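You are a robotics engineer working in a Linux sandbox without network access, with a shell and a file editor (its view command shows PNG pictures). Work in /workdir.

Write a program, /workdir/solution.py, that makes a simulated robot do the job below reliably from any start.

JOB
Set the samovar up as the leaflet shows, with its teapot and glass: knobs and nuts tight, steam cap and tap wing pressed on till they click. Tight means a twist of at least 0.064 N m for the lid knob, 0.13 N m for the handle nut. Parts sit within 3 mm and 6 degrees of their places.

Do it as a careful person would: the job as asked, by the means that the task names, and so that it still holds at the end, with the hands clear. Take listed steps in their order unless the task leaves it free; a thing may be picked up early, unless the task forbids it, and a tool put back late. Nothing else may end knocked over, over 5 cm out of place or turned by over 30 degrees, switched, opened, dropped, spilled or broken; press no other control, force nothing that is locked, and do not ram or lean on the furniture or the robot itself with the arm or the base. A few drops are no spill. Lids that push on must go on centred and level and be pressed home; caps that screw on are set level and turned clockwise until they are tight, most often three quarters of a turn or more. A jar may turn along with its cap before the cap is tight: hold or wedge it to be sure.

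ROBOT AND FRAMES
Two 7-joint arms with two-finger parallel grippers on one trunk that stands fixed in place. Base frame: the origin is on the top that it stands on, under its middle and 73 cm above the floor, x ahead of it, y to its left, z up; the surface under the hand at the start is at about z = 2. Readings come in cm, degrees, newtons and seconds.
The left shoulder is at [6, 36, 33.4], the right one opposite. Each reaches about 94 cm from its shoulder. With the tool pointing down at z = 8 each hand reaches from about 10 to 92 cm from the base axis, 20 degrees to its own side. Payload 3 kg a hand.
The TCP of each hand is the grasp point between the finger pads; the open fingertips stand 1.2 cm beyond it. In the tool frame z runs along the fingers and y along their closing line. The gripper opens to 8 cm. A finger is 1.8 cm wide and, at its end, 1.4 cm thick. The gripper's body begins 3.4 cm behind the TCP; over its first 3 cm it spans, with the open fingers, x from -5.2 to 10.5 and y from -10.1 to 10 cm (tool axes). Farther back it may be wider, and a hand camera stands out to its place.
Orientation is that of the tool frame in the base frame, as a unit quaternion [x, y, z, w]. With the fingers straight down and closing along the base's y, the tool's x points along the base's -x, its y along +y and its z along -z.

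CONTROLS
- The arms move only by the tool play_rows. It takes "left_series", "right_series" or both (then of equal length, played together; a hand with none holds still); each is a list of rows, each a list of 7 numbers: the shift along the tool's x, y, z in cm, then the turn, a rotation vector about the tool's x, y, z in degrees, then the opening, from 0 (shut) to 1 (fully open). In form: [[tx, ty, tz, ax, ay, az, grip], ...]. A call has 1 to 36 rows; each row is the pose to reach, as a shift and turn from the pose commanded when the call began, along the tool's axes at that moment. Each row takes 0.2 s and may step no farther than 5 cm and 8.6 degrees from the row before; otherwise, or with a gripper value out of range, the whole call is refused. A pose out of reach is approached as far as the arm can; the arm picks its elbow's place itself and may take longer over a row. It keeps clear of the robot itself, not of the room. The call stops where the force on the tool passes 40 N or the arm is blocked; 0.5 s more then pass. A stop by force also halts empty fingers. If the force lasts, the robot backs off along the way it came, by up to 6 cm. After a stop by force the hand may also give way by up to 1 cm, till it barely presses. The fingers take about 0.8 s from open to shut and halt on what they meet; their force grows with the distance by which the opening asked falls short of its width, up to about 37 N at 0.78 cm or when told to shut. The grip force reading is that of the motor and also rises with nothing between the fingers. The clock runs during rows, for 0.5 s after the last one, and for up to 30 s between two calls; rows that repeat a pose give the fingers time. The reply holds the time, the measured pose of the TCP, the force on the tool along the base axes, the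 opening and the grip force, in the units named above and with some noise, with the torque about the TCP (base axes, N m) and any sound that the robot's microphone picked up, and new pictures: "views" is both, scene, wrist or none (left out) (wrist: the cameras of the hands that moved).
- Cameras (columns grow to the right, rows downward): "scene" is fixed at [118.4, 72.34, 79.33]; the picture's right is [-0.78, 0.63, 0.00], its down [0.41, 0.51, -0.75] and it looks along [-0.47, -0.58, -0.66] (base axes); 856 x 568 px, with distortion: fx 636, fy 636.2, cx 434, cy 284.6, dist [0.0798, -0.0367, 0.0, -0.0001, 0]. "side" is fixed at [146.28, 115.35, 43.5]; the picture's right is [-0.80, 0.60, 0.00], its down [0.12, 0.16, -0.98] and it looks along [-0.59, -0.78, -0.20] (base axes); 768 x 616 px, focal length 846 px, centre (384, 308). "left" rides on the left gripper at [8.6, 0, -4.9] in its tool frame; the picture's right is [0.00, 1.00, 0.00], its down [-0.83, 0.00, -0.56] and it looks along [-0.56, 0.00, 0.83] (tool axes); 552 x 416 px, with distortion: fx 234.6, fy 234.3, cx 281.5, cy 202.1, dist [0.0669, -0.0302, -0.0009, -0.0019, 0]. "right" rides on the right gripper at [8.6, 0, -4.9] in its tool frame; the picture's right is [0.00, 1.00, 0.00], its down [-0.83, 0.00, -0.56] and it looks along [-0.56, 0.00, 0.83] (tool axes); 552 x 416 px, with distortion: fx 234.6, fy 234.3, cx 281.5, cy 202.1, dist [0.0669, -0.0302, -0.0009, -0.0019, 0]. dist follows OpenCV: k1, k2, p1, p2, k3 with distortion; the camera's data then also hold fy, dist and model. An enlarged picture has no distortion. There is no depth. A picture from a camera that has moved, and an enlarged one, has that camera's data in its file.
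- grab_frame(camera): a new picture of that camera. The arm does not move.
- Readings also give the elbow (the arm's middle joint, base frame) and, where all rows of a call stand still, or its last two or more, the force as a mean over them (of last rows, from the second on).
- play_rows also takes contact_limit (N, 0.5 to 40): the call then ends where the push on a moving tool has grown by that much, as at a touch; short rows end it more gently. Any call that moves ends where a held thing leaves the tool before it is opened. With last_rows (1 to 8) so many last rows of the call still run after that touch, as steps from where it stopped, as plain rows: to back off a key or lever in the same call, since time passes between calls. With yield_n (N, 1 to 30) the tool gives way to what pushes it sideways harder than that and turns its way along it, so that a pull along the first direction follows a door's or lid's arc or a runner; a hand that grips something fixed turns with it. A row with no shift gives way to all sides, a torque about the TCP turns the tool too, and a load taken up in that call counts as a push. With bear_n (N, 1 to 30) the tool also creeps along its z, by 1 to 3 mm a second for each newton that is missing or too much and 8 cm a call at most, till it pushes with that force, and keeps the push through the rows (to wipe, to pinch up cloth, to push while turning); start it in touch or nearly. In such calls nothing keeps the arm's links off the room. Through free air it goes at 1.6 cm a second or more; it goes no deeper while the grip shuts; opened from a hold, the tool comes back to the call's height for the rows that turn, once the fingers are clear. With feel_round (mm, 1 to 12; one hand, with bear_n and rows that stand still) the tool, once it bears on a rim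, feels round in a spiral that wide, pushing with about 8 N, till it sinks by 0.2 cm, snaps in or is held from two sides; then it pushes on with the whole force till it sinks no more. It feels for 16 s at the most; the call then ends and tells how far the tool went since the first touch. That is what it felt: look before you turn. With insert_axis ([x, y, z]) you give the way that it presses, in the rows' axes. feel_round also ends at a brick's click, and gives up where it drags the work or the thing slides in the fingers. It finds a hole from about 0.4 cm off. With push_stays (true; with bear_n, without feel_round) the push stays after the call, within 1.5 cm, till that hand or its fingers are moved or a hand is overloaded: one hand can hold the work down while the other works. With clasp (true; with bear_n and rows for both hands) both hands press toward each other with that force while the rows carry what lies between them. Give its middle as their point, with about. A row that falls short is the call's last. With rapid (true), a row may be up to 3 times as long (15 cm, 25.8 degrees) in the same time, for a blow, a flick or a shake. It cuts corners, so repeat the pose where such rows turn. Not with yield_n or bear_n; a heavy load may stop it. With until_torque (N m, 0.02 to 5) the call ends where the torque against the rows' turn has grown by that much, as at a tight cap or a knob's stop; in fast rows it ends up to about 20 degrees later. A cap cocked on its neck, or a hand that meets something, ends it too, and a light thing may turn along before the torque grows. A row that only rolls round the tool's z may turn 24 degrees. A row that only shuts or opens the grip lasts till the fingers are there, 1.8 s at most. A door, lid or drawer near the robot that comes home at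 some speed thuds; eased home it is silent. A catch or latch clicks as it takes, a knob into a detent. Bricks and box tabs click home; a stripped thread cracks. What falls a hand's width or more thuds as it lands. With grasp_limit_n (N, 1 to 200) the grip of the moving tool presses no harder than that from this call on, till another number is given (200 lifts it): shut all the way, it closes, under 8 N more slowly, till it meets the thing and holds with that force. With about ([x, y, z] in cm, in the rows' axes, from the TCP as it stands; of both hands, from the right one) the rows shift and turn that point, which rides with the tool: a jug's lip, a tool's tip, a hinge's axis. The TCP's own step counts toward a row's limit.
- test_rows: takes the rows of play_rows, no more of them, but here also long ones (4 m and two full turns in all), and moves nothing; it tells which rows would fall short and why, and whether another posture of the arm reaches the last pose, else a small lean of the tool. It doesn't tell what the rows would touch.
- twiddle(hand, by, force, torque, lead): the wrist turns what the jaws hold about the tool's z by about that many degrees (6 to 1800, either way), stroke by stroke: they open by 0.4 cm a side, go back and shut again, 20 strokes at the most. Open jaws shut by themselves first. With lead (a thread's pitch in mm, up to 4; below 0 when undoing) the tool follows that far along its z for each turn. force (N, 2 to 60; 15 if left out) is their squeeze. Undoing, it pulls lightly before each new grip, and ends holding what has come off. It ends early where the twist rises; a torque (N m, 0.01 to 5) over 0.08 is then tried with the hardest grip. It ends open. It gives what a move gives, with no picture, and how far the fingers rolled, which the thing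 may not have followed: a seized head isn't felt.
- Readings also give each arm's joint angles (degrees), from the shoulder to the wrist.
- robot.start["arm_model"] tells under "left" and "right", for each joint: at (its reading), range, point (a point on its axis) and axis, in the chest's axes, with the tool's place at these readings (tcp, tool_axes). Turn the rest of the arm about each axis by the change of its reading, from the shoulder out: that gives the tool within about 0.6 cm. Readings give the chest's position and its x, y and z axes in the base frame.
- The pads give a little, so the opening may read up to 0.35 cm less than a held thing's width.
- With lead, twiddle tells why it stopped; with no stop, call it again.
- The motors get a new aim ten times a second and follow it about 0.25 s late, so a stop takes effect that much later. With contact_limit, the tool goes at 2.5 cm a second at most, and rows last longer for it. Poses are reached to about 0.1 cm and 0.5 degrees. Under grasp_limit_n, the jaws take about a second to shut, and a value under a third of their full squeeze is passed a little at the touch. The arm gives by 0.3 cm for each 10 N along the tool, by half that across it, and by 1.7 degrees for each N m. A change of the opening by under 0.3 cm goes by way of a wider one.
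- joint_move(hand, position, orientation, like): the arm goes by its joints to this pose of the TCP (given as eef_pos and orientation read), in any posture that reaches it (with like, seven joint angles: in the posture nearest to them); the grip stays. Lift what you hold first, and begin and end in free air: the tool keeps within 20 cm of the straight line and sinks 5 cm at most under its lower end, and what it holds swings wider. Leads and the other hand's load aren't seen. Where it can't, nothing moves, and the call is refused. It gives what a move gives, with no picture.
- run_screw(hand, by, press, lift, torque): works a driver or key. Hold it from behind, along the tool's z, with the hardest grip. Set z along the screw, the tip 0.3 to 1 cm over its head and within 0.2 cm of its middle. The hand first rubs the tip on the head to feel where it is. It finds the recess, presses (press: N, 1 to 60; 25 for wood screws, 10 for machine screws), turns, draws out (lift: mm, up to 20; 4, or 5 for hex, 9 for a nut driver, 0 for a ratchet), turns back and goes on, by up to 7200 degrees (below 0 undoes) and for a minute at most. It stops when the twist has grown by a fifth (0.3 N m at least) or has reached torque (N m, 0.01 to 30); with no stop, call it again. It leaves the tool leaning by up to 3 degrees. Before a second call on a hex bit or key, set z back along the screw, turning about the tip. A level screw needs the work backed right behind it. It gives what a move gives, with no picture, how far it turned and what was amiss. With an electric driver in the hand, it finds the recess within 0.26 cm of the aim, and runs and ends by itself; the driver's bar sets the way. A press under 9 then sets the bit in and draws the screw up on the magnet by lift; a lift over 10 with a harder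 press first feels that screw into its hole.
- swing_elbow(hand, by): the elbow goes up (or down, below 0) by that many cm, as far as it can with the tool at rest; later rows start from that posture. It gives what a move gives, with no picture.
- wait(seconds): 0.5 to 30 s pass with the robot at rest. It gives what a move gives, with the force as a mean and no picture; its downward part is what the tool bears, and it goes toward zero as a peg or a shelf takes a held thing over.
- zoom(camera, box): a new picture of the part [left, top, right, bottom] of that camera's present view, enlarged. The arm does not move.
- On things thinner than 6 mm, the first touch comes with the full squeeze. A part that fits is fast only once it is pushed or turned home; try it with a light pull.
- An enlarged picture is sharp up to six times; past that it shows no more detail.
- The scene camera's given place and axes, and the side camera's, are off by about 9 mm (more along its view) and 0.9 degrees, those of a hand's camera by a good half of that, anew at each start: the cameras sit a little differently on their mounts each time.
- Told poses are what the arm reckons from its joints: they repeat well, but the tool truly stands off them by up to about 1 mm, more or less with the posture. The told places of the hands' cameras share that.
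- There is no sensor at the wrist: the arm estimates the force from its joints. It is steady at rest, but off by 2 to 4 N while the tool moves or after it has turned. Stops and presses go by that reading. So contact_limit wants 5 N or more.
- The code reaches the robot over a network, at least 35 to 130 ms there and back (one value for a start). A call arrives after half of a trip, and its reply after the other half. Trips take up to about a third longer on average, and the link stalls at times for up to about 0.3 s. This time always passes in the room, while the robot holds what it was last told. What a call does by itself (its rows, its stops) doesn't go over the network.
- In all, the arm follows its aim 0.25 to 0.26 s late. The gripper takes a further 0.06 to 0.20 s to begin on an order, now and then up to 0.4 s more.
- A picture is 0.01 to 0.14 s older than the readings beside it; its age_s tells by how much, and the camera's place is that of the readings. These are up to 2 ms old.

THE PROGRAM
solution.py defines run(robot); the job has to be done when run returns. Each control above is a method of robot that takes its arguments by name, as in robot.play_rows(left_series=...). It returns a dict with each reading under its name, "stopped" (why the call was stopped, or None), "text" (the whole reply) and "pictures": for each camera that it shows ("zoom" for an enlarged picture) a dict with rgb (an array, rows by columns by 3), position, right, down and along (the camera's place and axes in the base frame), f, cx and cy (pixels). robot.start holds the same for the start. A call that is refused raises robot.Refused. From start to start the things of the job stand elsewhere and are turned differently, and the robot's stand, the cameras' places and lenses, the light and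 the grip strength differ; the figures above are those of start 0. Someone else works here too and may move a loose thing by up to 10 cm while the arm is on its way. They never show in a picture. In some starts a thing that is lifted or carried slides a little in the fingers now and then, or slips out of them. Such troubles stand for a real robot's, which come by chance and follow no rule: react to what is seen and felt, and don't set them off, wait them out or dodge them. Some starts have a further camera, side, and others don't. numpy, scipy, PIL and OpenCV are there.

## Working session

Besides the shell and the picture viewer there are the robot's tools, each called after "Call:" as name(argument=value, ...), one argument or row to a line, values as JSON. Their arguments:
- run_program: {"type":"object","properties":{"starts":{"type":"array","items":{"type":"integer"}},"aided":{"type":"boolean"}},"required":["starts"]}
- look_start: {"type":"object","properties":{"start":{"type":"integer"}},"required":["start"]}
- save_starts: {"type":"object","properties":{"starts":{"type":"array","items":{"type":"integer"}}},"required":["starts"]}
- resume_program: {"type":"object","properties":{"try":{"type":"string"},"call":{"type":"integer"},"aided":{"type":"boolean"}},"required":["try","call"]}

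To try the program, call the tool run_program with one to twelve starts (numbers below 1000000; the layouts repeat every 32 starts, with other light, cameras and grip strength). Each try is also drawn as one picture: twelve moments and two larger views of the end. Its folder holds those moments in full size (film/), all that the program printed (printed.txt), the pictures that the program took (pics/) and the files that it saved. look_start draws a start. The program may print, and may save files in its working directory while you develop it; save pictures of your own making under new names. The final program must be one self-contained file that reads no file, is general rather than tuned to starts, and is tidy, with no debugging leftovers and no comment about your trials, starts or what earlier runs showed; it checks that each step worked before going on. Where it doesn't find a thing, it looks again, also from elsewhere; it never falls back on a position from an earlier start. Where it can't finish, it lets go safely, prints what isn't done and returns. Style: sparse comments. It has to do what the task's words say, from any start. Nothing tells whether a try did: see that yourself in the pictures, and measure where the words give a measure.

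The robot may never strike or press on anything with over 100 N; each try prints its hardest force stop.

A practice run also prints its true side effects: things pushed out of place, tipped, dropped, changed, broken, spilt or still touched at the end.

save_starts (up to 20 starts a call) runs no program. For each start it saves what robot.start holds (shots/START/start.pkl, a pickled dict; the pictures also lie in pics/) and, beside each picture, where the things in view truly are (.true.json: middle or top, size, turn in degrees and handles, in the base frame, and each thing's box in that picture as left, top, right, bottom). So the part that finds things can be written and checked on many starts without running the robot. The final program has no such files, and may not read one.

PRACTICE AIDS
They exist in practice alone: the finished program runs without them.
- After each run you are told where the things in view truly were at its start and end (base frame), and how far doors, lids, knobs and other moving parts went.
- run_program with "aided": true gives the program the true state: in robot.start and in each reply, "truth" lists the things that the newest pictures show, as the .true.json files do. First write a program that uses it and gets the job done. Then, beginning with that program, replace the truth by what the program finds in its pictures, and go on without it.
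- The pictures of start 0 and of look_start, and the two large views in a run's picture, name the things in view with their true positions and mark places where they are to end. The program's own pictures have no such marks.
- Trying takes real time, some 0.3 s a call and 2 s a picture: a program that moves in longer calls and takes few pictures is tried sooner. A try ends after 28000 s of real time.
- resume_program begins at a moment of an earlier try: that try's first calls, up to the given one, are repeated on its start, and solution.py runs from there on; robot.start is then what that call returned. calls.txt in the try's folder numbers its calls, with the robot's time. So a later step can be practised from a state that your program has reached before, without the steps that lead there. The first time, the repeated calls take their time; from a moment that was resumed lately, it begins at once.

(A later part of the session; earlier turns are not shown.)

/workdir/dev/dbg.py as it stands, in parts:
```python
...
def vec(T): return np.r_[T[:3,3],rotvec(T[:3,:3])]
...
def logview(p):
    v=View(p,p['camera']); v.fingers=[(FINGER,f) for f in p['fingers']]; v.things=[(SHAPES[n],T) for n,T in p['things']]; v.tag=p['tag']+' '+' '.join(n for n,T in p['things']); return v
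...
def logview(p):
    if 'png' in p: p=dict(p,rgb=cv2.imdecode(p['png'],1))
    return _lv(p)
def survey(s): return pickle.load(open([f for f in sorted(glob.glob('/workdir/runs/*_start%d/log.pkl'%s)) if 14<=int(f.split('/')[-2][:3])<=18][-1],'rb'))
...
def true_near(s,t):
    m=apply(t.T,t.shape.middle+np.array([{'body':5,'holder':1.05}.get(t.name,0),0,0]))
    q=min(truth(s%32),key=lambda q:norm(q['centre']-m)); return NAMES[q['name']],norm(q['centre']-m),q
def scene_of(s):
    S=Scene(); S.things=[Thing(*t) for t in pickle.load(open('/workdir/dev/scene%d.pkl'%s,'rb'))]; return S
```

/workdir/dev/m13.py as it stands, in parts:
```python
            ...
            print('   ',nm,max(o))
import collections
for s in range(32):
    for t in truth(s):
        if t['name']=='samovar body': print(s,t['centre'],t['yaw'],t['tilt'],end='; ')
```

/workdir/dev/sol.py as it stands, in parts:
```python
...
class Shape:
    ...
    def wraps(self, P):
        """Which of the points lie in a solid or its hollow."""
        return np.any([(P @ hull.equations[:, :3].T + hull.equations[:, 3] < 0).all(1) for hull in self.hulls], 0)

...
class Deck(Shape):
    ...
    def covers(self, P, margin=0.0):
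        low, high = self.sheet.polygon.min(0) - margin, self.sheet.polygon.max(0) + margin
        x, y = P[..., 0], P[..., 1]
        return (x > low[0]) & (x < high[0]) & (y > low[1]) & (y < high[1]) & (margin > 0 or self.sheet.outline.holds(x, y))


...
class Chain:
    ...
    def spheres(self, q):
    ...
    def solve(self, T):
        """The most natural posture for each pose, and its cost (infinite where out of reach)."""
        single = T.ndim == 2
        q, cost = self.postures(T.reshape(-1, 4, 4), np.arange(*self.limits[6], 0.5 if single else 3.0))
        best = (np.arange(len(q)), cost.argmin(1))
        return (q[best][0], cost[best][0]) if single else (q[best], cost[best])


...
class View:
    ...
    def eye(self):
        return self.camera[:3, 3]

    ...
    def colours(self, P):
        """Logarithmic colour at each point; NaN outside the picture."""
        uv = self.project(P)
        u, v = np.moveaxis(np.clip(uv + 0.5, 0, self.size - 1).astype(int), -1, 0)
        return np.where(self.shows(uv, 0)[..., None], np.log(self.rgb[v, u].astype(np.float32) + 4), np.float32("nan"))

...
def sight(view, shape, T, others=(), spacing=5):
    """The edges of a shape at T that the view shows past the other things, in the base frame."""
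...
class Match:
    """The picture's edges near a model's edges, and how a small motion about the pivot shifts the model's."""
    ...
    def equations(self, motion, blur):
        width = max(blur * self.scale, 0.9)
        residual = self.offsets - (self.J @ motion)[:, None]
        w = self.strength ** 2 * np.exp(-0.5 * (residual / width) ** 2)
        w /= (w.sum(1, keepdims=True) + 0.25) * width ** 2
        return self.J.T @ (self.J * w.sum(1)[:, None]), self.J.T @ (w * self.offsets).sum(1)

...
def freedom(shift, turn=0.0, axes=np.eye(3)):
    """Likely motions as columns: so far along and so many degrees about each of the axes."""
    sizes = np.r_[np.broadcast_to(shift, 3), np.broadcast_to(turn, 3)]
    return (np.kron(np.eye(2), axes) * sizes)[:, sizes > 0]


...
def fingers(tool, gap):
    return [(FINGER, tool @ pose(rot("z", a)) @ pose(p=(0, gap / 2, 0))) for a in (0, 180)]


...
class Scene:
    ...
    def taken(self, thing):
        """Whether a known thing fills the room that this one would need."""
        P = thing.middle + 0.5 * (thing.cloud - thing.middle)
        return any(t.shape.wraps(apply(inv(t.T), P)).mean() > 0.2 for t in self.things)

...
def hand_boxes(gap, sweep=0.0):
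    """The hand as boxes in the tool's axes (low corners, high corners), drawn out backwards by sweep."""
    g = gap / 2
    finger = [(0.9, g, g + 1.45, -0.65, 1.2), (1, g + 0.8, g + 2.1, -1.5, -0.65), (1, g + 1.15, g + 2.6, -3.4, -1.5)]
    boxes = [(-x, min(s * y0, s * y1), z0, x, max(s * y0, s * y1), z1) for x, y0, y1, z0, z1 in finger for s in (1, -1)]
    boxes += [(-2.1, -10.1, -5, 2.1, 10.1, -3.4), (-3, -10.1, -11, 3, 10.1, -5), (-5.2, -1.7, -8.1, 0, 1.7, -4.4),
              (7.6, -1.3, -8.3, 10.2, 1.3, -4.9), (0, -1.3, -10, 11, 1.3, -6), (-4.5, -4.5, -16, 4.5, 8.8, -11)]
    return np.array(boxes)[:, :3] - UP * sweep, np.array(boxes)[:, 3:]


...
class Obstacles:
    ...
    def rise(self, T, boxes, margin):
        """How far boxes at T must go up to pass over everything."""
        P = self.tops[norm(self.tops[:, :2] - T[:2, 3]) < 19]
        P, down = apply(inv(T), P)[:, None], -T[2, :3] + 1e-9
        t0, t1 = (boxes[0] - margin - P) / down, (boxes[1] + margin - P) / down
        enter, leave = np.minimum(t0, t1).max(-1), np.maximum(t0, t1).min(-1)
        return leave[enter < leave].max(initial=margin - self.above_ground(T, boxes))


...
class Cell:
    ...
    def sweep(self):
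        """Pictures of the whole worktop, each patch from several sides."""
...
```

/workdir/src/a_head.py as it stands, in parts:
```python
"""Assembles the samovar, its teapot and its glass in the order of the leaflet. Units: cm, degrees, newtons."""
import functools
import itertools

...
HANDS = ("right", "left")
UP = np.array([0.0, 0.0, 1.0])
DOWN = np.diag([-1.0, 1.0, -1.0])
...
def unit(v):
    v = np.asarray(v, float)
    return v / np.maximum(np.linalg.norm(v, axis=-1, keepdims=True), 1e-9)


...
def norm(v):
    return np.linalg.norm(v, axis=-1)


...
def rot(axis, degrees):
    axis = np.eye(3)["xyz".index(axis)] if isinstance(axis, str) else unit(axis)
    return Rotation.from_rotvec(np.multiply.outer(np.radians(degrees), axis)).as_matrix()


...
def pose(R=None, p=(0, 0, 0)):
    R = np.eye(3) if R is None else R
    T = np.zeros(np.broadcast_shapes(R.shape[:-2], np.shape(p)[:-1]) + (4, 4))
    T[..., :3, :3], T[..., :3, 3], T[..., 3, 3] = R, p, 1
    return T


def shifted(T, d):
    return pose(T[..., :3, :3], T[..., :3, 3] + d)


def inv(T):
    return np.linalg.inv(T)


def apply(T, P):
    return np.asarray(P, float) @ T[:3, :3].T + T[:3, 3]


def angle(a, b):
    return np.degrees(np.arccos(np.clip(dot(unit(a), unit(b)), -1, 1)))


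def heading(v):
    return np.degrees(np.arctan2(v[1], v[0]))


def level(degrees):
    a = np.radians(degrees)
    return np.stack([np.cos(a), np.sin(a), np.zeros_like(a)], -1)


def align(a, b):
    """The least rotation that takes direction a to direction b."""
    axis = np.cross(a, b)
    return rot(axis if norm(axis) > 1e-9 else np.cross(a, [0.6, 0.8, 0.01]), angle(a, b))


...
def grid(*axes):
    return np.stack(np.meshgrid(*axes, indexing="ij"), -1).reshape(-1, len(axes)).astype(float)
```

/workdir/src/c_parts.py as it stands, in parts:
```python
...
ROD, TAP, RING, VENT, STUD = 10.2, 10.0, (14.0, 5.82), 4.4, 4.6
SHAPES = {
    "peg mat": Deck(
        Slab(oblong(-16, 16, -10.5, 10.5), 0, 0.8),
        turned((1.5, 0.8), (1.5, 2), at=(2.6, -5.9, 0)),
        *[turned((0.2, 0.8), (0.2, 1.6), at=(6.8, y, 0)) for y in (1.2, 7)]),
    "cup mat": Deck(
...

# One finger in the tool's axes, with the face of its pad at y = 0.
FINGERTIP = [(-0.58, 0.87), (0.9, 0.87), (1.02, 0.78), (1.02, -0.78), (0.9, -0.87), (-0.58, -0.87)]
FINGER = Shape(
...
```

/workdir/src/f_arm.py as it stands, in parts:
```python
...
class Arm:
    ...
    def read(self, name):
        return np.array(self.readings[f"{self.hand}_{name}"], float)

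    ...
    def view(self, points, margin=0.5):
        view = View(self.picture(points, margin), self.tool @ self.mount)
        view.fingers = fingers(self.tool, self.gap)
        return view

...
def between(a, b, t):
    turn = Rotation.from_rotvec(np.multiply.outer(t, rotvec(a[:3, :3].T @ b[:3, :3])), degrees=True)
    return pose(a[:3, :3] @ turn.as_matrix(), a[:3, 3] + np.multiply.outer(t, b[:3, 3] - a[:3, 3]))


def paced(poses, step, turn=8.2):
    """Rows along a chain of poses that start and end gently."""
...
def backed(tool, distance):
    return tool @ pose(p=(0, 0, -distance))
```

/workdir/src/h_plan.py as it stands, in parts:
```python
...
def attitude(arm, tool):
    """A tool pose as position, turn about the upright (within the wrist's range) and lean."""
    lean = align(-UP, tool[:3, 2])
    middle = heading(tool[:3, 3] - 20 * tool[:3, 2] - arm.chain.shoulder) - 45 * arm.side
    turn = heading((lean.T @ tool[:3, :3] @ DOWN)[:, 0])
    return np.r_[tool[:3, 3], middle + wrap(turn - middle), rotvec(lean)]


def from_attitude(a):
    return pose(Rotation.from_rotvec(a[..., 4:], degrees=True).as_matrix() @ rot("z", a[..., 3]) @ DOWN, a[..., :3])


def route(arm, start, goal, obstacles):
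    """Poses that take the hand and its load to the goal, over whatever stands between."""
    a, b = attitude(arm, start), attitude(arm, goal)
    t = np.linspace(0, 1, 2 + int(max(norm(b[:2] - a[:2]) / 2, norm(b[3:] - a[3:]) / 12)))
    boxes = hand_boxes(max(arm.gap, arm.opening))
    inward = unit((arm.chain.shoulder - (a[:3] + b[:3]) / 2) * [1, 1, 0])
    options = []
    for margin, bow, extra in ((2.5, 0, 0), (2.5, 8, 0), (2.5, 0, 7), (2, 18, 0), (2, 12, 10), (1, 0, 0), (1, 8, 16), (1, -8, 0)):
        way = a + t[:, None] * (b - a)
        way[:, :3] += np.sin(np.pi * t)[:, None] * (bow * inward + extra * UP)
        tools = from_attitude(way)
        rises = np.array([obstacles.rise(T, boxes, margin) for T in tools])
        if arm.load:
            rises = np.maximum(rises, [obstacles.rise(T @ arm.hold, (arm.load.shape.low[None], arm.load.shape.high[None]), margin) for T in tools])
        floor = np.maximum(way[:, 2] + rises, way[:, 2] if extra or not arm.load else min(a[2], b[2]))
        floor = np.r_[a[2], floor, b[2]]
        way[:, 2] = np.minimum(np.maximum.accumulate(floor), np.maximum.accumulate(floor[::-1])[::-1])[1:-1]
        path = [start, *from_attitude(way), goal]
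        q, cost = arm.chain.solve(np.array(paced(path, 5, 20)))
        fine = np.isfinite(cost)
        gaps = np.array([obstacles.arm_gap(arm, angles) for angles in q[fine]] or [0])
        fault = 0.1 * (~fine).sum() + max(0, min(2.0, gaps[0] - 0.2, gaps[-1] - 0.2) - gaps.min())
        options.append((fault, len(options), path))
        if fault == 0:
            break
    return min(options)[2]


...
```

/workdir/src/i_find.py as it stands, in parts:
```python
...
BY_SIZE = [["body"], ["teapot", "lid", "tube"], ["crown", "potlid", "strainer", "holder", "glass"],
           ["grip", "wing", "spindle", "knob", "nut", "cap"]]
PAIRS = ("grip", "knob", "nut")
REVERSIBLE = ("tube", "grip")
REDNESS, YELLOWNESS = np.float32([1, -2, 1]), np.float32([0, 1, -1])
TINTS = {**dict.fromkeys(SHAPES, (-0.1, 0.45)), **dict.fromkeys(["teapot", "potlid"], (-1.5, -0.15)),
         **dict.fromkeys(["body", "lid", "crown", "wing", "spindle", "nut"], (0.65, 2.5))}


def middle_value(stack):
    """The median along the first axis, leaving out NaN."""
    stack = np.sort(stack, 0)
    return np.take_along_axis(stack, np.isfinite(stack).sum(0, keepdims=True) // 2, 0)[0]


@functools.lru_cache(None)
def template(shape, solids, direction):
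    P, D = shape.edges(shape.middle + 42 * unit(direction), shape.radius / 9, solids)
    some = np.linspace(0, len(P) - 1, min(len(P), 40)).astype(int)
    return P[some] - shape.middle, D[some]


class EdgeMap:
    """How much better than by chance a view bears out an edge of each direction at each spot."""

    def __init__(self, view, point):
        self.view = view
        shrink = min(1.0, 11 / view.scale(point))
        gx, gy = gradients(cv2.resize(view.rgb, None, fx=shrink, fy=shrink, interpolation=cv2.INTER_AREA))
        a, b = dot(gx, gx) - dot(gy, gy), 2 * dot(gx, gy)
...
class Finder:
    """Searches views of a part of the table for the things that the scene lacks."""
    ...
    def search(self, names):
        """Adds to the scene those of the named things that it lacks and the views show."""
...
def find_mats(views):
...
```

View /workdir/v/a.png

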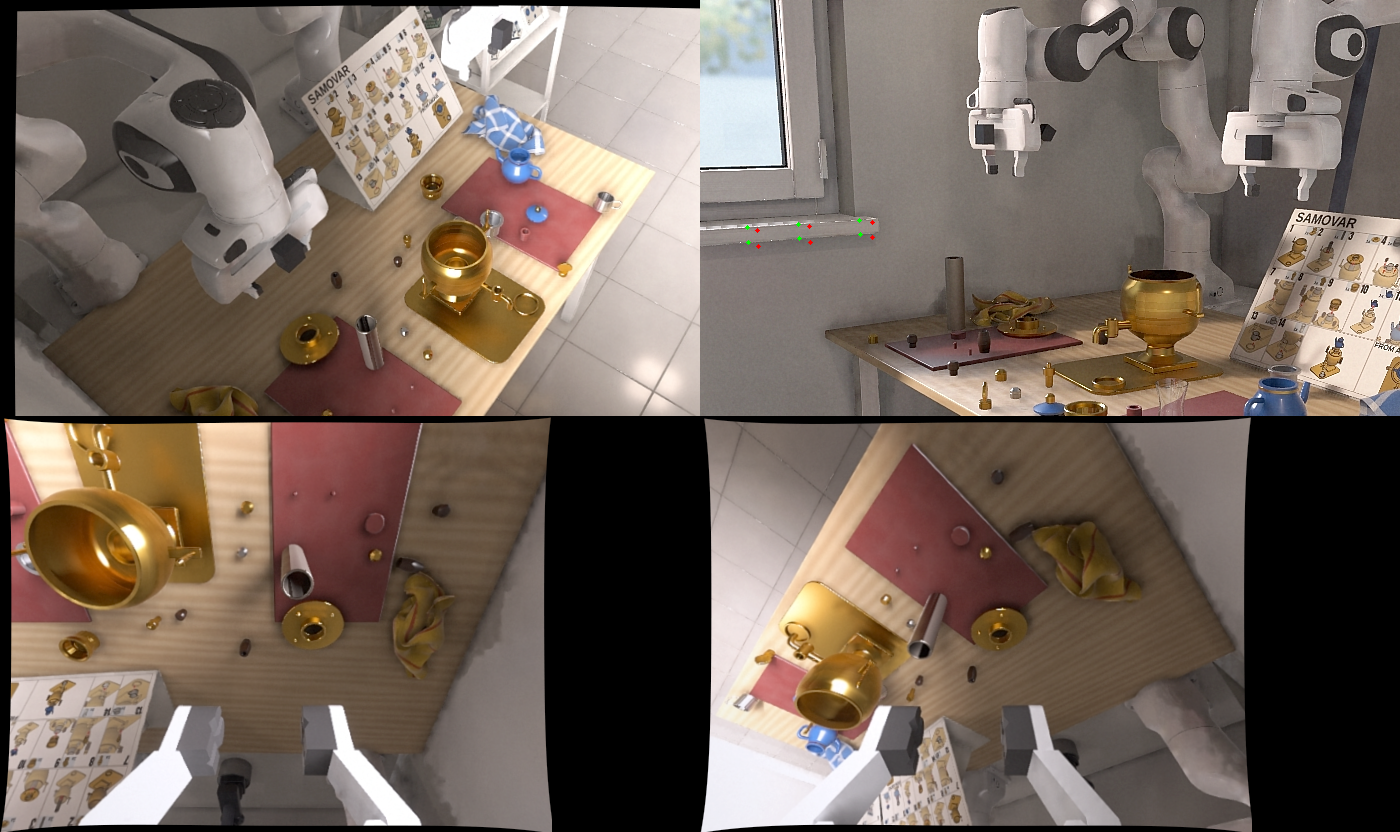

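```bash
cd /workdir
cat > src/g_scene.py <<'E'
# ---------------------------------------------------------------- what stands where

TABLE, MAT = 2.0, 2.8
CORNERS = grid([0, 1], [0, 1], [0, 1])


class Thing:
    def __init__(self, name, T):
        self.name, self.shape, self.T = name, SHAPES[name], T
        self.fitted, self.credit = False, 0.0

    @property
    def middle(self):
        return apply(self.T, self.shape.middle)

    @property
    def cloud(self):
        return apply(self.T, self.shape.cloud)

    @property
    def tilt(self):
        return angle(self.T[:3, 2], UP)

    @property
    def loose(self):
        return not self.fitted and not isinstance(self.shape, Deck)

    def turn(self, R):
        self.T = pose(R @ self.T[:3, :3], self.middle - R @ self.T[:3, :3] @ self.shape.middle)


class Scene:
    def __init__(self):
        self.things, self.wall = [], -np.inf

    def named(self, name):
        return [t for t in self.things if t.name == name]

    def lacks(self, name):
        return 1 + (name in PAIRS) - len(self.named(name))

    def taken(self, thing):
        """Whether a known thing fills the room that this one would need."""
        P = thing.middle + 0.5 * (thing.cloud - thing.middle)
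        return any(t.shape.wraps(apply(inv(t.T), P)).mean() > 0.2 for t in self.things)

    def ground(self, P):
        height = np.full(np.shape(P)[:-1], TABLE)
        for thing in self.things:
            if isinstance(thing.shape, Deck):
                height[thing.shape.covers(apply(inv(thing.T), P))] = TABLE + thing.shape.sheet.high
        return height

    def room(self, P):
        """How far points stay from the wall, the window sill and the strip where the leaflet stands."""
        x, y, z = np.moveaxis(P, -1, 0)
        sill = np.max([75 - x, y - self.wall - 7, np.abs(z - 23.5) - 2], 0)
        leaflet = np.max([0.9 * (x - 41) + 0.43 * (z - TABLE), z - 31, 20 - x, -20 - y], 0)
        return np.min([y - self.wall, sill, leaflet], 0)

    def settle(self, thing):
        """Rests a measured pose on the ground, and turns a round thing's y level."""
        floor = self.ground(thing.cloud[thing.shape.cloud[:, 2] < 0.05])
        if thing.name in REVERSIBLE and thing.tilt > 120:
            thing.turn(rot(thing.T[:3, 1], 180))
            return self.settle(thing)
        if thing.tilt < (2 + 15 / thing.shape.radius if np.ptp(floor) == 0 else 2.5):
            thing.turn(align(thing.T[:3, 2], UP))
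        drop = (thing.cloud[:, 2] - self.ground(thing.cloud)).min()
        if abs(drop) < (0.5 if thing.tilt < 0.1 else 0.15):
            thing.T = shifted(thing.T, -drop * UP)

    def free_spots(self, thing, near):
        """Places within easy reach that have level ground and the most room about them."""
        left, right = sorted(t.T[1, 3] for t in self.things if "mat" in t.name)
        spots = grid(np.arange(48, 72), np.arange(left - 2, right + 2), [0])
        heights = self.ground(spots[:, None] + (thing.shape.radius + 0.5) * level(np.arange(0, 360, 30.0)))
        spots[:, 2] = heights[:, 0]
        P = self.obstacles(thing).tops
        P = P[P[:, 2] > MAT + 0.1]
        room = (norm(spots[:, None, :2] - P[:, :2]) - 0.3 * np.minimum(P[:, 2] - TABLE, 15)).min(1)
        merit = np.minimum(room, thing.shape.radius + 7) - norm(spots - near) / 20
        merit[(np.ptp(heights, axis=1) > 0) | (room < thing.shape.high[0] + 1)] = -np.inf
        found = []
        while len(found) < 3 and np.isfinite(merit.max()):
            found.append(spots[merit.argmax()])
            merit[norm(spots - found[-1]) < 10] = -np.inf
        return found

    def others(self, *but):
        return [(t.shape, t.T) for t in self.things if t not in but]

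    def obstacles(self, *but):
        unseen = grid(range(45, 90, 3), range(-50, 55, 3), [20])
        return Obstacles(self, np.vstack([t.cloud for t in self.things if t not in but] + [unseen] * self.lacks("body")))


def hand_boxes(gap, sweep=0.0):
    """The hand as boxes in the tool's axes (low corners, high corners), drawn out backwards by sweep."""
    g = gap / 2
    finger = [(0.9, g, g + 1.45, -0.65, 1.2), (1, g + 0.8, g + 2.1, -1.5, -0.65), (1, g + 1.15, g + 2.6, -3.4, -1.5)]
    boxes = [(-x, min(s * y0, s * y1), z0, x, max(s * y0, s * y1), z1) for x, y0, y1, z0, z1 in finger for s in (1, -1)]
    boxes += [(-2.1, -10.1, -5, 2.1, 10.1, -3.4), (-3, -10.1, -11, 3, 10.1, -5), (-5.2, -1.7, -8.1, 0, 1.7, -4.4),
              (7.6, -1.3, -8.3, 10.2, 1.3, -4.9), (0, -1.3, -10, 11, 1.3, -6), (-4.5, -4.5, -16, 4.5, 8.8, -11)]
    return np.array(boxes)[:, :3] - UP * sweep, np.array(boxes)[:, 3:]


def box_corners(T, boxes):
    low, high = boxes
    corners = (low[:, None] + CORNERS * (high - low)[:, None]).reshape(-1, 3)
    return corners @ T[..., :3, :3].swapaxes(-1, -2) + T[..., None, :3, 3]


def box_gap(P, boxes):
    low, high = boxes
    return norm(np.maximum(np.maximum(low - P[:, None], P[:, None] - high), 0)).min(initial=5.0)


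class Obstacles:
    def __init__(self, scene, points):
        self.scene, self.points, self.tree = scene, points, cKDTree(points)
        order = np.argsort(-points[:, 2])
        self.tops = points[order[np.unique(np.round(points[order, :2] / 0.5) @ [1000, 1], return_index=True)[1]]]

    def above_ground(self, T, boxes):
        P = box_corners(T, boxes)
        return (P[..., 2] - self.scene.ground(P)).min(-1)

    def room(self, T, boxes):
        return self.scene.room(box_corners(T, boxes)).min()

    def hand_gap(self, tool, boxes):
        P = apply(inv(tool), self.points[self.tree.query_ball_point(apply(tool, [2, 0, -8]), 19)])
        return min(box_gap(P[((P > boxes[0].min(0) - 1.5) & (P < boxes[1].max(0) + 1.5)).all(1)], boxes), self.room(tool, boxes))

    def arm_gap(self, arm, q):
        centres, radii = arm.chain.spheres(q)
        return (np.min([self.tree.query(centres, distance_upper_bound=10)[0], centres[:, 2] - MAT, self.scene.room(centres)], 0) - radii).min()

    def rise(self, T, boxes, margin):
        """How far boxes at T must go up to pass over everything."""
        corners = box_corners(T, boxes)[:, :2]
        P = self.tops[((self.tops[:, :2] > corners.min(0) - 2 * margin) & (self.tops[:, :2] < corners.max(0) + 2 * margin)).all(1)]
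        P, down = apply(inv(T), P)[:, None], -T[2, :3] + 1e-9
        t0, t1 = (boxes[0] - margin - P) / down, (boxes[1] + margin - P) / down
        enter, leave = np.minimum(t0, t1).max(-1), np.maximum(t0, t1).min(-1)
        return leave[enter < leave].max(initial=margin - self.above_ground(T, boxes))

    def headroom(self, arm, tool, margin):
        """How far the hand and its load must go up from this pose to pass over everything."""
        rise = self.rise(tool, hand_boxes(max(arm.gap, arm.opening)), margin)
        if arm.load:
            rise = max(rise, self.rise(tool @ arm.hold, np.swapaxes(arm.load.shape.boxes, 0, 1), margin))
        return rise
E
python - <<'E'
p='/workdir/src/h_plan.py'; s=open(p).read()
s=s[:s.index('def route')]+'''def route(arm, goal, obstacles):
    """Poses that take the hand and its load to the goal, over whatever stands between."""
    a, b = attitude(arm, arm.tool), attitude(arm, goal)
    t = np.linspace(0, 1, 2 + int(max(norm(b[:2] - a[:2]) / 1.5, norm(b[3:] - a[3:]) / 9)))
    inward = unit((arm.chain.shoulder * [1, 0.5, 0] - (a[:3] + b[:3]) / 2) * [1, 1, 0])
    usual = 1.0 if len(t) < 10 else 2.5
    options = []
    for margin, bow, extra in ((usual, 0, 0), (usual, 8, 0), (usual, 0, 7), (2, 18, 0), (2, 12, 10), (1, 0, 0), (1, 8, 16), (1, -8, 0)):
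        way = a + t[:, None] * (b - a)
        way[:, :3] += np.sin(np.pi * t)[:, None] * (bow * inward + extra * UP)
        floor = way[:, 2] + np.maximum([obstacles.headroom(arm, T, margin) for T in from_attitude(way)], 0)
        way[:, 2] = np.minimum(np.maximum.accumulate(floor), np.maximum.accumulate(floor[::-1])[::-1])
        path = [*from_attitude(way), goal]
        tools = np.array(paced([arm.tool, *path], 4, 15))
        q, cost = arm.chain.solve(tools)
        fine = np.isfinite(cost)
        gaps = np.array([min(obstacles.arm_gap(arm, angles), obstacles.room(T, hand_boxes(8))) for angles, T in zip(q[fine], tools[fine])] or [0])
        fault = 0.1 * (~fine).sum() + max(0, min(2.0, gaps[0] - 0.3, gaps[-1] - 0.3) - gaps.min())
        options.append((fault, len(options), path))
        if fault == 0:
            break
    return min(options)[2]


# For each part, the bands that may be held, the best first: the width between the pads, the height on the axis,
# and how far beyond the TCP that point may lie.
HOLDS = {
    "tube": [(3.8, 13.5, (0.3, 0.7)), (3.8, 11, (0.3,)), (3.8, 7.5, (0.3,))],
    "lid": [(4.8, 2.3, (0.55, 0.85))],
    "cap": [(1.7, 0.85, (0.6, 0.9, 1.1))],
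    "knob": [(1.9, 1.6, (0.6, 0.9, 1.05))],
    "grip": [(2.34, 2.1, (0.3, 0.7, 0.9))],
    "nut": [(1.86, 0.9, (0.55, 0.9, 1.05))],
    "spindle": [(1.9, 2.85, (0.6, 0.9, 1.05))],
    "wing": [(0.5, 2.4, (0.2, 0.6)), (1.9, 0.8, (0.6, 0.9, 1.05))],
    "crown": [(5.8, 3.35, (0.3, 0.7)), (4.86, 0.9, (0.3, 0.7))],
    "teapot": [(5.2, 6.55, (0.7, 1.0))],
    "strainer": [(5.2, 4.22, (0.65,)), (4.14, 2.2, (0.3,)), (4.14, 1, (0.3,))],
    "potlid": [(1.4, 2.35, (0.45, 0.8)), (5, 0.75, (0.6, 0.9))],
    "holder": [(4.24, 2.45, (0.3, 0.7)), (4.24, 1, (0.3,))],
    "glass": [(4.4, 7, (0.3, 0.7)), (3.55, 1.5, (0.3, 0.7))],
}


class Grasp:
    """A tool pose in the part's frame that closes across its axis and leans from it by the pitch."""

    def __init__(self, tool, width, pitch, cost):
        self.tool, self.width, self.pitch, self.cost = tool, width, pitch, cost
        self.opening = min(width + 1.4, 8.0)


def grasps(thing, pitches, bands=3):
    side = np.cross(UP, thing.T[:3, 2]) @ thing.T[:3, :3]
    found = []
    for rank, (width, height, depths) in enumerate(HOLDS[thing.name][:bands]):
        turns = (90, 270) if width < 1 else np.arange(0, 360, 10) + (heading(side) if thing.tilt > 45 else 0)
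        for (k, depth), turn, pitch in itertools.product(enumerate(depths), turns, pitches):
            tool = backed(pose(rot("z", turn) @ DOWN @ rot("y", pitch), UP * height), depth)
            found.append(Grasp(tool, width, pitch, 1.2 * rank + 0.5 * k + abs(pitch) / 25))
    return found


Plan = collections.namedtuple("Plan", "cost thing arm grasp goal")


def cheapest(plans):
    return min(filter(None, plans), key=lambda plan: plan.cost, default=None)


class Planner:
    """Picks the arm, the grasp and the goal that leave the most room for moving one thing."""

    def __init__(self, scene, arms, thing):
        self.scene, self.arms, self.thing = scene, arms, thing
        self.obstacles = scene.obstacles(thing)
        self.known = {}

    def cost(self, arm, tool, opening, way_in):
        key = arm.hand, opening, (tool.round(2) + 0).tobytes()
        if key not in self.known:
            self.known[key] = self.judge(arm, tool, opening, way_in)
        return self.known[key]

    def judge(self, arm, tool, opening, way_in):
        """How awkward it is to come straight down, and then so far along the fingers, to this pose."""
        obstacles, boxes = self.obstacles, hand_boxes(opening, way_in)
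        if obstacles.above_ground(tool, boxes) < 0.05:
            return np.inf
        q, strain = arm.chain.solve(np.array([tool, shifted(backed(tool, way_in), 3 * UP)]))
        if not np.isfinite(strain).all():
            return np.inf
        room, gap = obstacles.arm_gap(arm, q[0]), obstacles.hand_gap(tool, boxes)
        if room < 0.3 or gap < 0.1 or obstacles.rise(backed(tool, way_in), hand_boxes(opening), 0.05) > 0:
            return np.inf
        return strain.max() + 0.4 / min(gap, 1.5) + 2 / min(room, 4)

    def fits(self, grasp):
        return box_gap(apply(inv(grasp.tool), self.thing.shape.cloud), hand_boxes(grasp.width + 0.5, 6)) > 0.08

    def delivery(self, arm, grasp, goals, bound=np.inf, extra=None):
        """The cheapest of the (penalty, pose) goals for a grasp, as its cost and pose."""
        best, turn = (bound, None), attitude(arm, self.thing.T @ grasp.tool)[3]
        for penalty, goal in goals(grasp):
            if penalty + 0.75 < best[0]:
                tool = goal @ grasp.tool
                cost = penalty + self.cost(arm, tool, grasp.width + 0.8, 0)
                if cost < best[0]:
                    cost += abs(attitude(arm, tool)[3] - turn) / 900 + (extra(arm, tool) if extra else 0)
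                    best = min(best, (cost, goal), key=lambda option: option[0])
        return best

    def best(self, choices, goals, extra=None):
        thing, best = self.thing, None
        tools = thing.T @ np.array([g.tool for g in choices])
        able = np.flatnonzero(self.obstacles.above_ground(tools, hand_boxes(1)) > 0)
        ranked = [(choices[i].cost + strain + abs(attitude(arm, tools[i])[3] - attitude(arm, arm.tool)[3]) / 900, arm, choices[i])
                  for arm in self.arms if len(able) for i, strain in zip(able, arm.chain.solve(tools[able])[1]) if np.isfinite(strain)]
        for least, arm, grasp in sorted(ranked, key=lambda r: r[0]):
            bound = best.cost - 0.05 if best else 40
            if least + 1.6 > bound:
                break
            taking = least + self.cost(arm, thing.T @ grasp.tool, grasp.opening, 6)
            if taking + 0.8 < bound and self.fits(grasp):
                cost, goal = self.delivery(arm, grasp, goals, bound - taking, extra)
                if goal is not None:
                    best = Plan(taking + cost, thing, arm, grasp, goal)
        return best

    def rests(self, near):
        """Goals on free spots: upright, or so nearly that the thing stands up by itself, or else lying."""
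        shape, spots = self.thing.shape, self.scene.free_spots(self.thing, near)
        tipping = np.degrees(np.arctan2(shape.cloud[shape.cloud[:, 2] < 0.05, 0].max(), 0.6 * shape.height))

        def goals(grasp):
            for tilt, penalty in ((0, 0), (6, 1), (12, 2), (18, 4), (90, 9), (100, 10), (180, 18)):
                lean = grasp.pitch - np.copysign(tilt, grasp.pitch)
                if abs(lean) <= 65 and not 0.6 * tipping < tilt < 90:
                    for rank, spot in enumerate(spots):
                        for R in rot("z", np.arange(0, 360, 45.0)) @ DOWN @ rot("y", lean) @ grasp.tool[:3, :3].T:
                            offset = R @ shape.middle * [1, 1, 0] + UP * (shape.cloud @ R[2]).min()
                            yield penalty + 0.3 * rank + (tilt > 45) * (1 + R[0, 2]), pose(R, spot - offset)

        return goals

    def swing(self, arm, tool):
        """How far the opened hand can roll back and forth about a screwed part."""
        turns = np.arange(-140, 141, 5.0)
        tools = tool @ pose(rot("z", turns))
        q, strain = arm.chain.solve(tools)
        ends = []
        for way in (-1, 1):
            i = middle = len(turns) // 2
            while 0 < i < 2 * middle and strain[i + way] < strain[middle] + 0.4 and np.abs(q[i + way] - q[i]).max() < 60:
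                key = (tools[i + way].round(2) + 0).tobytes()
                if key not in self.known:
                    self.known[key] = self.obstacles.hand_gap(tools[i + way], hand_boxes(2.95))
                if self.known[key] < 0.3:
                    break
                i += way
            ends.append(turns[i])
        return ends
'''
open(p,'w').write(s)
p='/workdir/src/a_head.py'; s=open(p).read()
s=s.replace("import functools\n","import collections\nimport functools\n")
open(p,'w').write(s)
p='/workdir/src/i_find.py'; s=open(p).read()
s=s.replace('''PAIRS = ("grip", "knob", "nut")
REVERSIBLE = ("tube", "grip")
''','')
s+='''

def find_wall(views, mat):
    """The wall stands just beyond the table's right edge."""
    across = np.arange(-72, mat.T[1, 3] - 13, 0.25)
    P = grid(np.arange(66, 86, 0.5), across, [TABLE]).reshape(-1, len(across), 3)
    tint = middle_value(middle_value([view.colours(P) @ YELLOWNESS for view in views]))
    return across[np.nan_to_num(tint[2:] - tint[:-2]).argmax() + 1] - 1.2


def true_up(arms, views, scene):
    """Turns each camera about its TCP and shifts the mats and the body till all views of them agree."""
    for reach in (0.5, 0.25):
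        matches = []
        for (i, thing), view in itertools.product(enumerate(scene.things), views):
            P, D = sight(view, thing.shape, thing.T, scene.others(thing), 7)
            if len(P) > 10:
                B = np.zeros((6, 2 + len(scene.things), 3))
                B[3:, arms.index(view.arm)] = 0.4 * view.tool[:3, :3]
                B[:, 2 + i] = freedom([0.3, 0.3, 0], [0, 0, 0.5])
                B[:3, 2 + i, 2] = np.radians(0.5) * np.cross(UP, view.tool[:3, 3] - thing.middle)
                matches.append((Match(view, P, D, view.tool[:3, 3], reach), B.reshape(6, -1)))
        x = np.zeros(6 + 3 * len(scene.things))
        for width in np.geomspace(reach / 2, 0.06, 8):
            terms = [(B, *match.equations(B @ x, width)) for match, B in matches]
            x = np.linalg.solve(20 * np.eye(len(x)) + sum(B.T @ A @ B for B, A, _ in terms), sum(B.T @ b for B, _, b in terms))
        for arm, turn in zip(arms, x.reshape(-1, 3)):
            arm.mount = pose(rot(turn, -0.4 * norm(turn))) @ arm.mount
        for thing, (dx, dy, turn) in zip(scene.things, x.reshape(-1, 3)[2:]):
            thing.T = shifted(thing.T @ pose(rot("z", 0.5 * turn)), [0.3 * dx, 0.3 * dy, 0])
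        for view in views:
            view.camera = view.tool @ view.arm.mount
'''
open(p,'w').write(s)
p='/workdir/src/c_parts.py'; s=open(p).read()
s=s.replace('''
# One finger''','''PAIRS = ("grip", "knob", "nut")
REVERSIBLE = ("tube", "grip")

# The leaflet's steps: the part, its mate, its seat in the mate's frame, how far above the seat it meets the mate,
# the radius and height of the mouth or post that it meets, the ways it may face in the body's frame, and its fastening.
Step = collections.namedtuple("Step", "name mate seat entry mouth facings fastening", defaults=(range(0, 360, 10), None))
STEPS = [
    Step("tube", "body", (0, 0, 5.8), 3.0, (2.3, 3.0)),
    Step("lid", "tube", (0, 0, 9.92), 4.3, (1.9, 5.1), (0,)),
    Step("cap", "lid", (VENT, 0, 1.2), 0.7, (0.5, 0.7), fastening="click"),
    *[Step("knob", "lid", (0, y, 1.2), 0.85, (0.5, 0.85), fastening="thread") for y in (-STUD, STUD)],
    *[Step("grip", "body", (0, y, 11.75), 5.05, (0.5, 5.05)) for y in (-ROD, ROD)],
    *[Step("nut", "body", (0, y, 15.75), 1.05, (0.9, 1.05), fastening="thread") for y in (-ROD, ROD)],
    Step("spindle", "body", (TAP, 0, 7.7), 2.1, (1.0, 2.1)),
    Step("wing", "spindle", (0, 0, 3.3), 0.8, (0.9, 0.8), (0, 180), "click"),
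    Step("crown", "tube", (0, 0, 13.75), 1.25, (1.9, 1.25)),
    Step("teapot", "crown", (0, 0, 2.9), 0.9, (2.7, 0.9), (90,)),
    Step("strainer", "teapot", (0, 0, 2.95), 4.05, (2.4, 4.05)),
    Step("potlid", "strainer", (0, 0, 3.8), 0.6, (2.3, 0.6)),
    Step("holder", "body", (*RING, 0.6), 0.7, (2.6, 0.7), (90,)),
    Step("glass", "holder", (0, 0, 0.35), 2.95, (2.0, 2.95)),
]
TWIST = {"knob": 0.1, "nut": 0.19}
# The fingers reach below the strainer's brim, so it is let go this far above its seat.
LET_GO = collections.defaultdict(float, strainer=0.55)

# One finger''')
open(p,'w').write(s)
p='/workdir/src/f_arm.py'; s=open(p).read()
s=s.replace("        view.fingers = fingers(self.tool, self.gap)\n","        view.arm, view.tool, view.fingers = self, self.tool, fingers(self.tool, self.gap)\n")
open(p,'w').write(s)
E
cd dev; cat > d3.py <<'E'
from dbg import *
class A: pass
for s in map(int,sys.argv[1:]):
    L=[p for p in survey(s) if p['tag']=='sweep']; V=[logview(p) for p in L]; arms=[A(),A()]
    for v,p in zip(V,L): v.tool,v.arm=p['tool'],arms[HANDS.index(p['hand'])]; v.arm.mount=v.arm.m0=inv(v.tool)@v.camera
    S=Scene(); t0=time.time(); S.things+=find_mats(V); S.wall=find_wall(V,S.things[0])
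    F=Finder(S,V,(41,S.wall+2),(94,S.wall+120)); bad=[]
    for names in BY_SIZE:
        F.search(names); bad+=[(g.credit,g.name) for g in F.guessed if g not in S.things and not S.taken(g)]
        if names==['body']: t1=time.time(); true_up(arms,V,S); print(*[vec(a.m0@inv(a.mount))[3:].round(2) for a in arms],round(time.time()-t1))
    for t in S.things[3:]: S.settle(t)
    def d(t):
        n,e,q=true_near(s,t); ok=(n==t.name and e<.25 and abs(min(t.tilt,180-t.tilt)-min(q['tilt'],180-q['tilt']))<4) or (t.name in('cap','wing') and e>1.5)
        return '%s %d%s%s'%(t.name,100*t.credit,' t%d'%t.tilt if t.tilt>1 else '','' if ok else ' !!(%s %.1f t%d)'%(n,e,q['tilt']))
    print(s,'%ds'%(time.time()-t0),', '.join(d(t) for t in S.things[2:] if t.credit<.75 or '!' in d(t) or t.tilt>30),'MISSING',[n for g in BY_SIZE for n in g if S.lacks(n)],'false %.2f %s'%max(bad),flush=True)
    pickle.dump([(t.name,t.T) for t in S.things],open('scene%d.pkl'%s,'wb'))
E
python d3.py 2 3 4 7 9 10 > o1 & python d3.py 15 16 22 24 27 29 > o2; wait; cat o1 o2
```

```text
[ 0.11 -0.24  0.21] [ 0.   -0.07  0.02] 5
2 25s body 61, knob 84 t92 MISSING [] false 0.29 tube
[ 0.07 -0.2  -0.03] [-0.07 -0.22 -0.14] 5
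3 21s body 56, crown 71, holder 66, wing 73, cap 68, grip 85 t89 MISSING [] false 0.44 tube
[-0.08 -0.05  0.13] [ 0.07  0.08 -0.01] 5
4 17s body 70, tube 73, crown 71, holder 65, nut 56 t4 !!(nut 0.5 t90) MISSING [] false 0.21 tube
[-0.05 -0.1  -0.06] [ 0.02 -0.2   0.05] 5
7 24s body 61, teapot 73, strainer 74, holder 72, glass 72, crown 65 t16, spindle 73, knob 71, knob 69, nut 66 t88 MISSING [] false 0.34 nut
[-0.03 -0.04  0.25] [-0.   -0.04 -0.23] 5
9 35s body 70, tube 66 t90, crown 72, spindle 72, nut 65 !!(nut 0.3 t0), knob 56, cap 63 MISSING [] false 0.36 tube
[ 0.03  0.02 -0.05] [ 0.03 -0.06  0.09] 5
10 42s tube 82 t89, strainer 78 t80 MISSING [] false 0.45 tube
[ 0.   -0.09 -0.22] [ 0.02 -0.37 -0.01] 5
15 31s body 54, glass 78 t83, nut 65 t89 !!(nut 0.5 t87) MISSING [] false 0.33 tube
[-0.08  0.03 -0.03] [-0.03  0.    0.14] 5
16 17s body 68, holder 57 t10 !!(holder 0.3 t16), nut 61 !!(nut 0.1 t87) MISSING [] false 0.43 tube
[ 0.   -0.13 -0.22] [-0.01 -0.19 -0.03] 5
22 20s body 59, holder 67, knob 90 t89 MISSING [] false 0.31 holder
[ 0.11 -0.26  0.16] [-0.05 -0.16 -0.04] 5
24 29s body 61, glass 83 t87, grip 78 t90 MISSING [] false 0.43 glass
[ 0.05  0.19 -0.11] [ 0.09 -0.29  0.01] 5
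27 48s body 58, teapot 74, crown 69, holder 67, nut 59 !!(nut 0.2 t87), grip 98 t90, wing 42 t93 MISSING [] false 0.45 tube
[-0.03 -0.13  0.01] [-0.03 -0.13  0.12] 5
29 24s body 60, crown 74, holder 71, glass 81 t87, wing 59 MISSING [] false 0.40 glass
```

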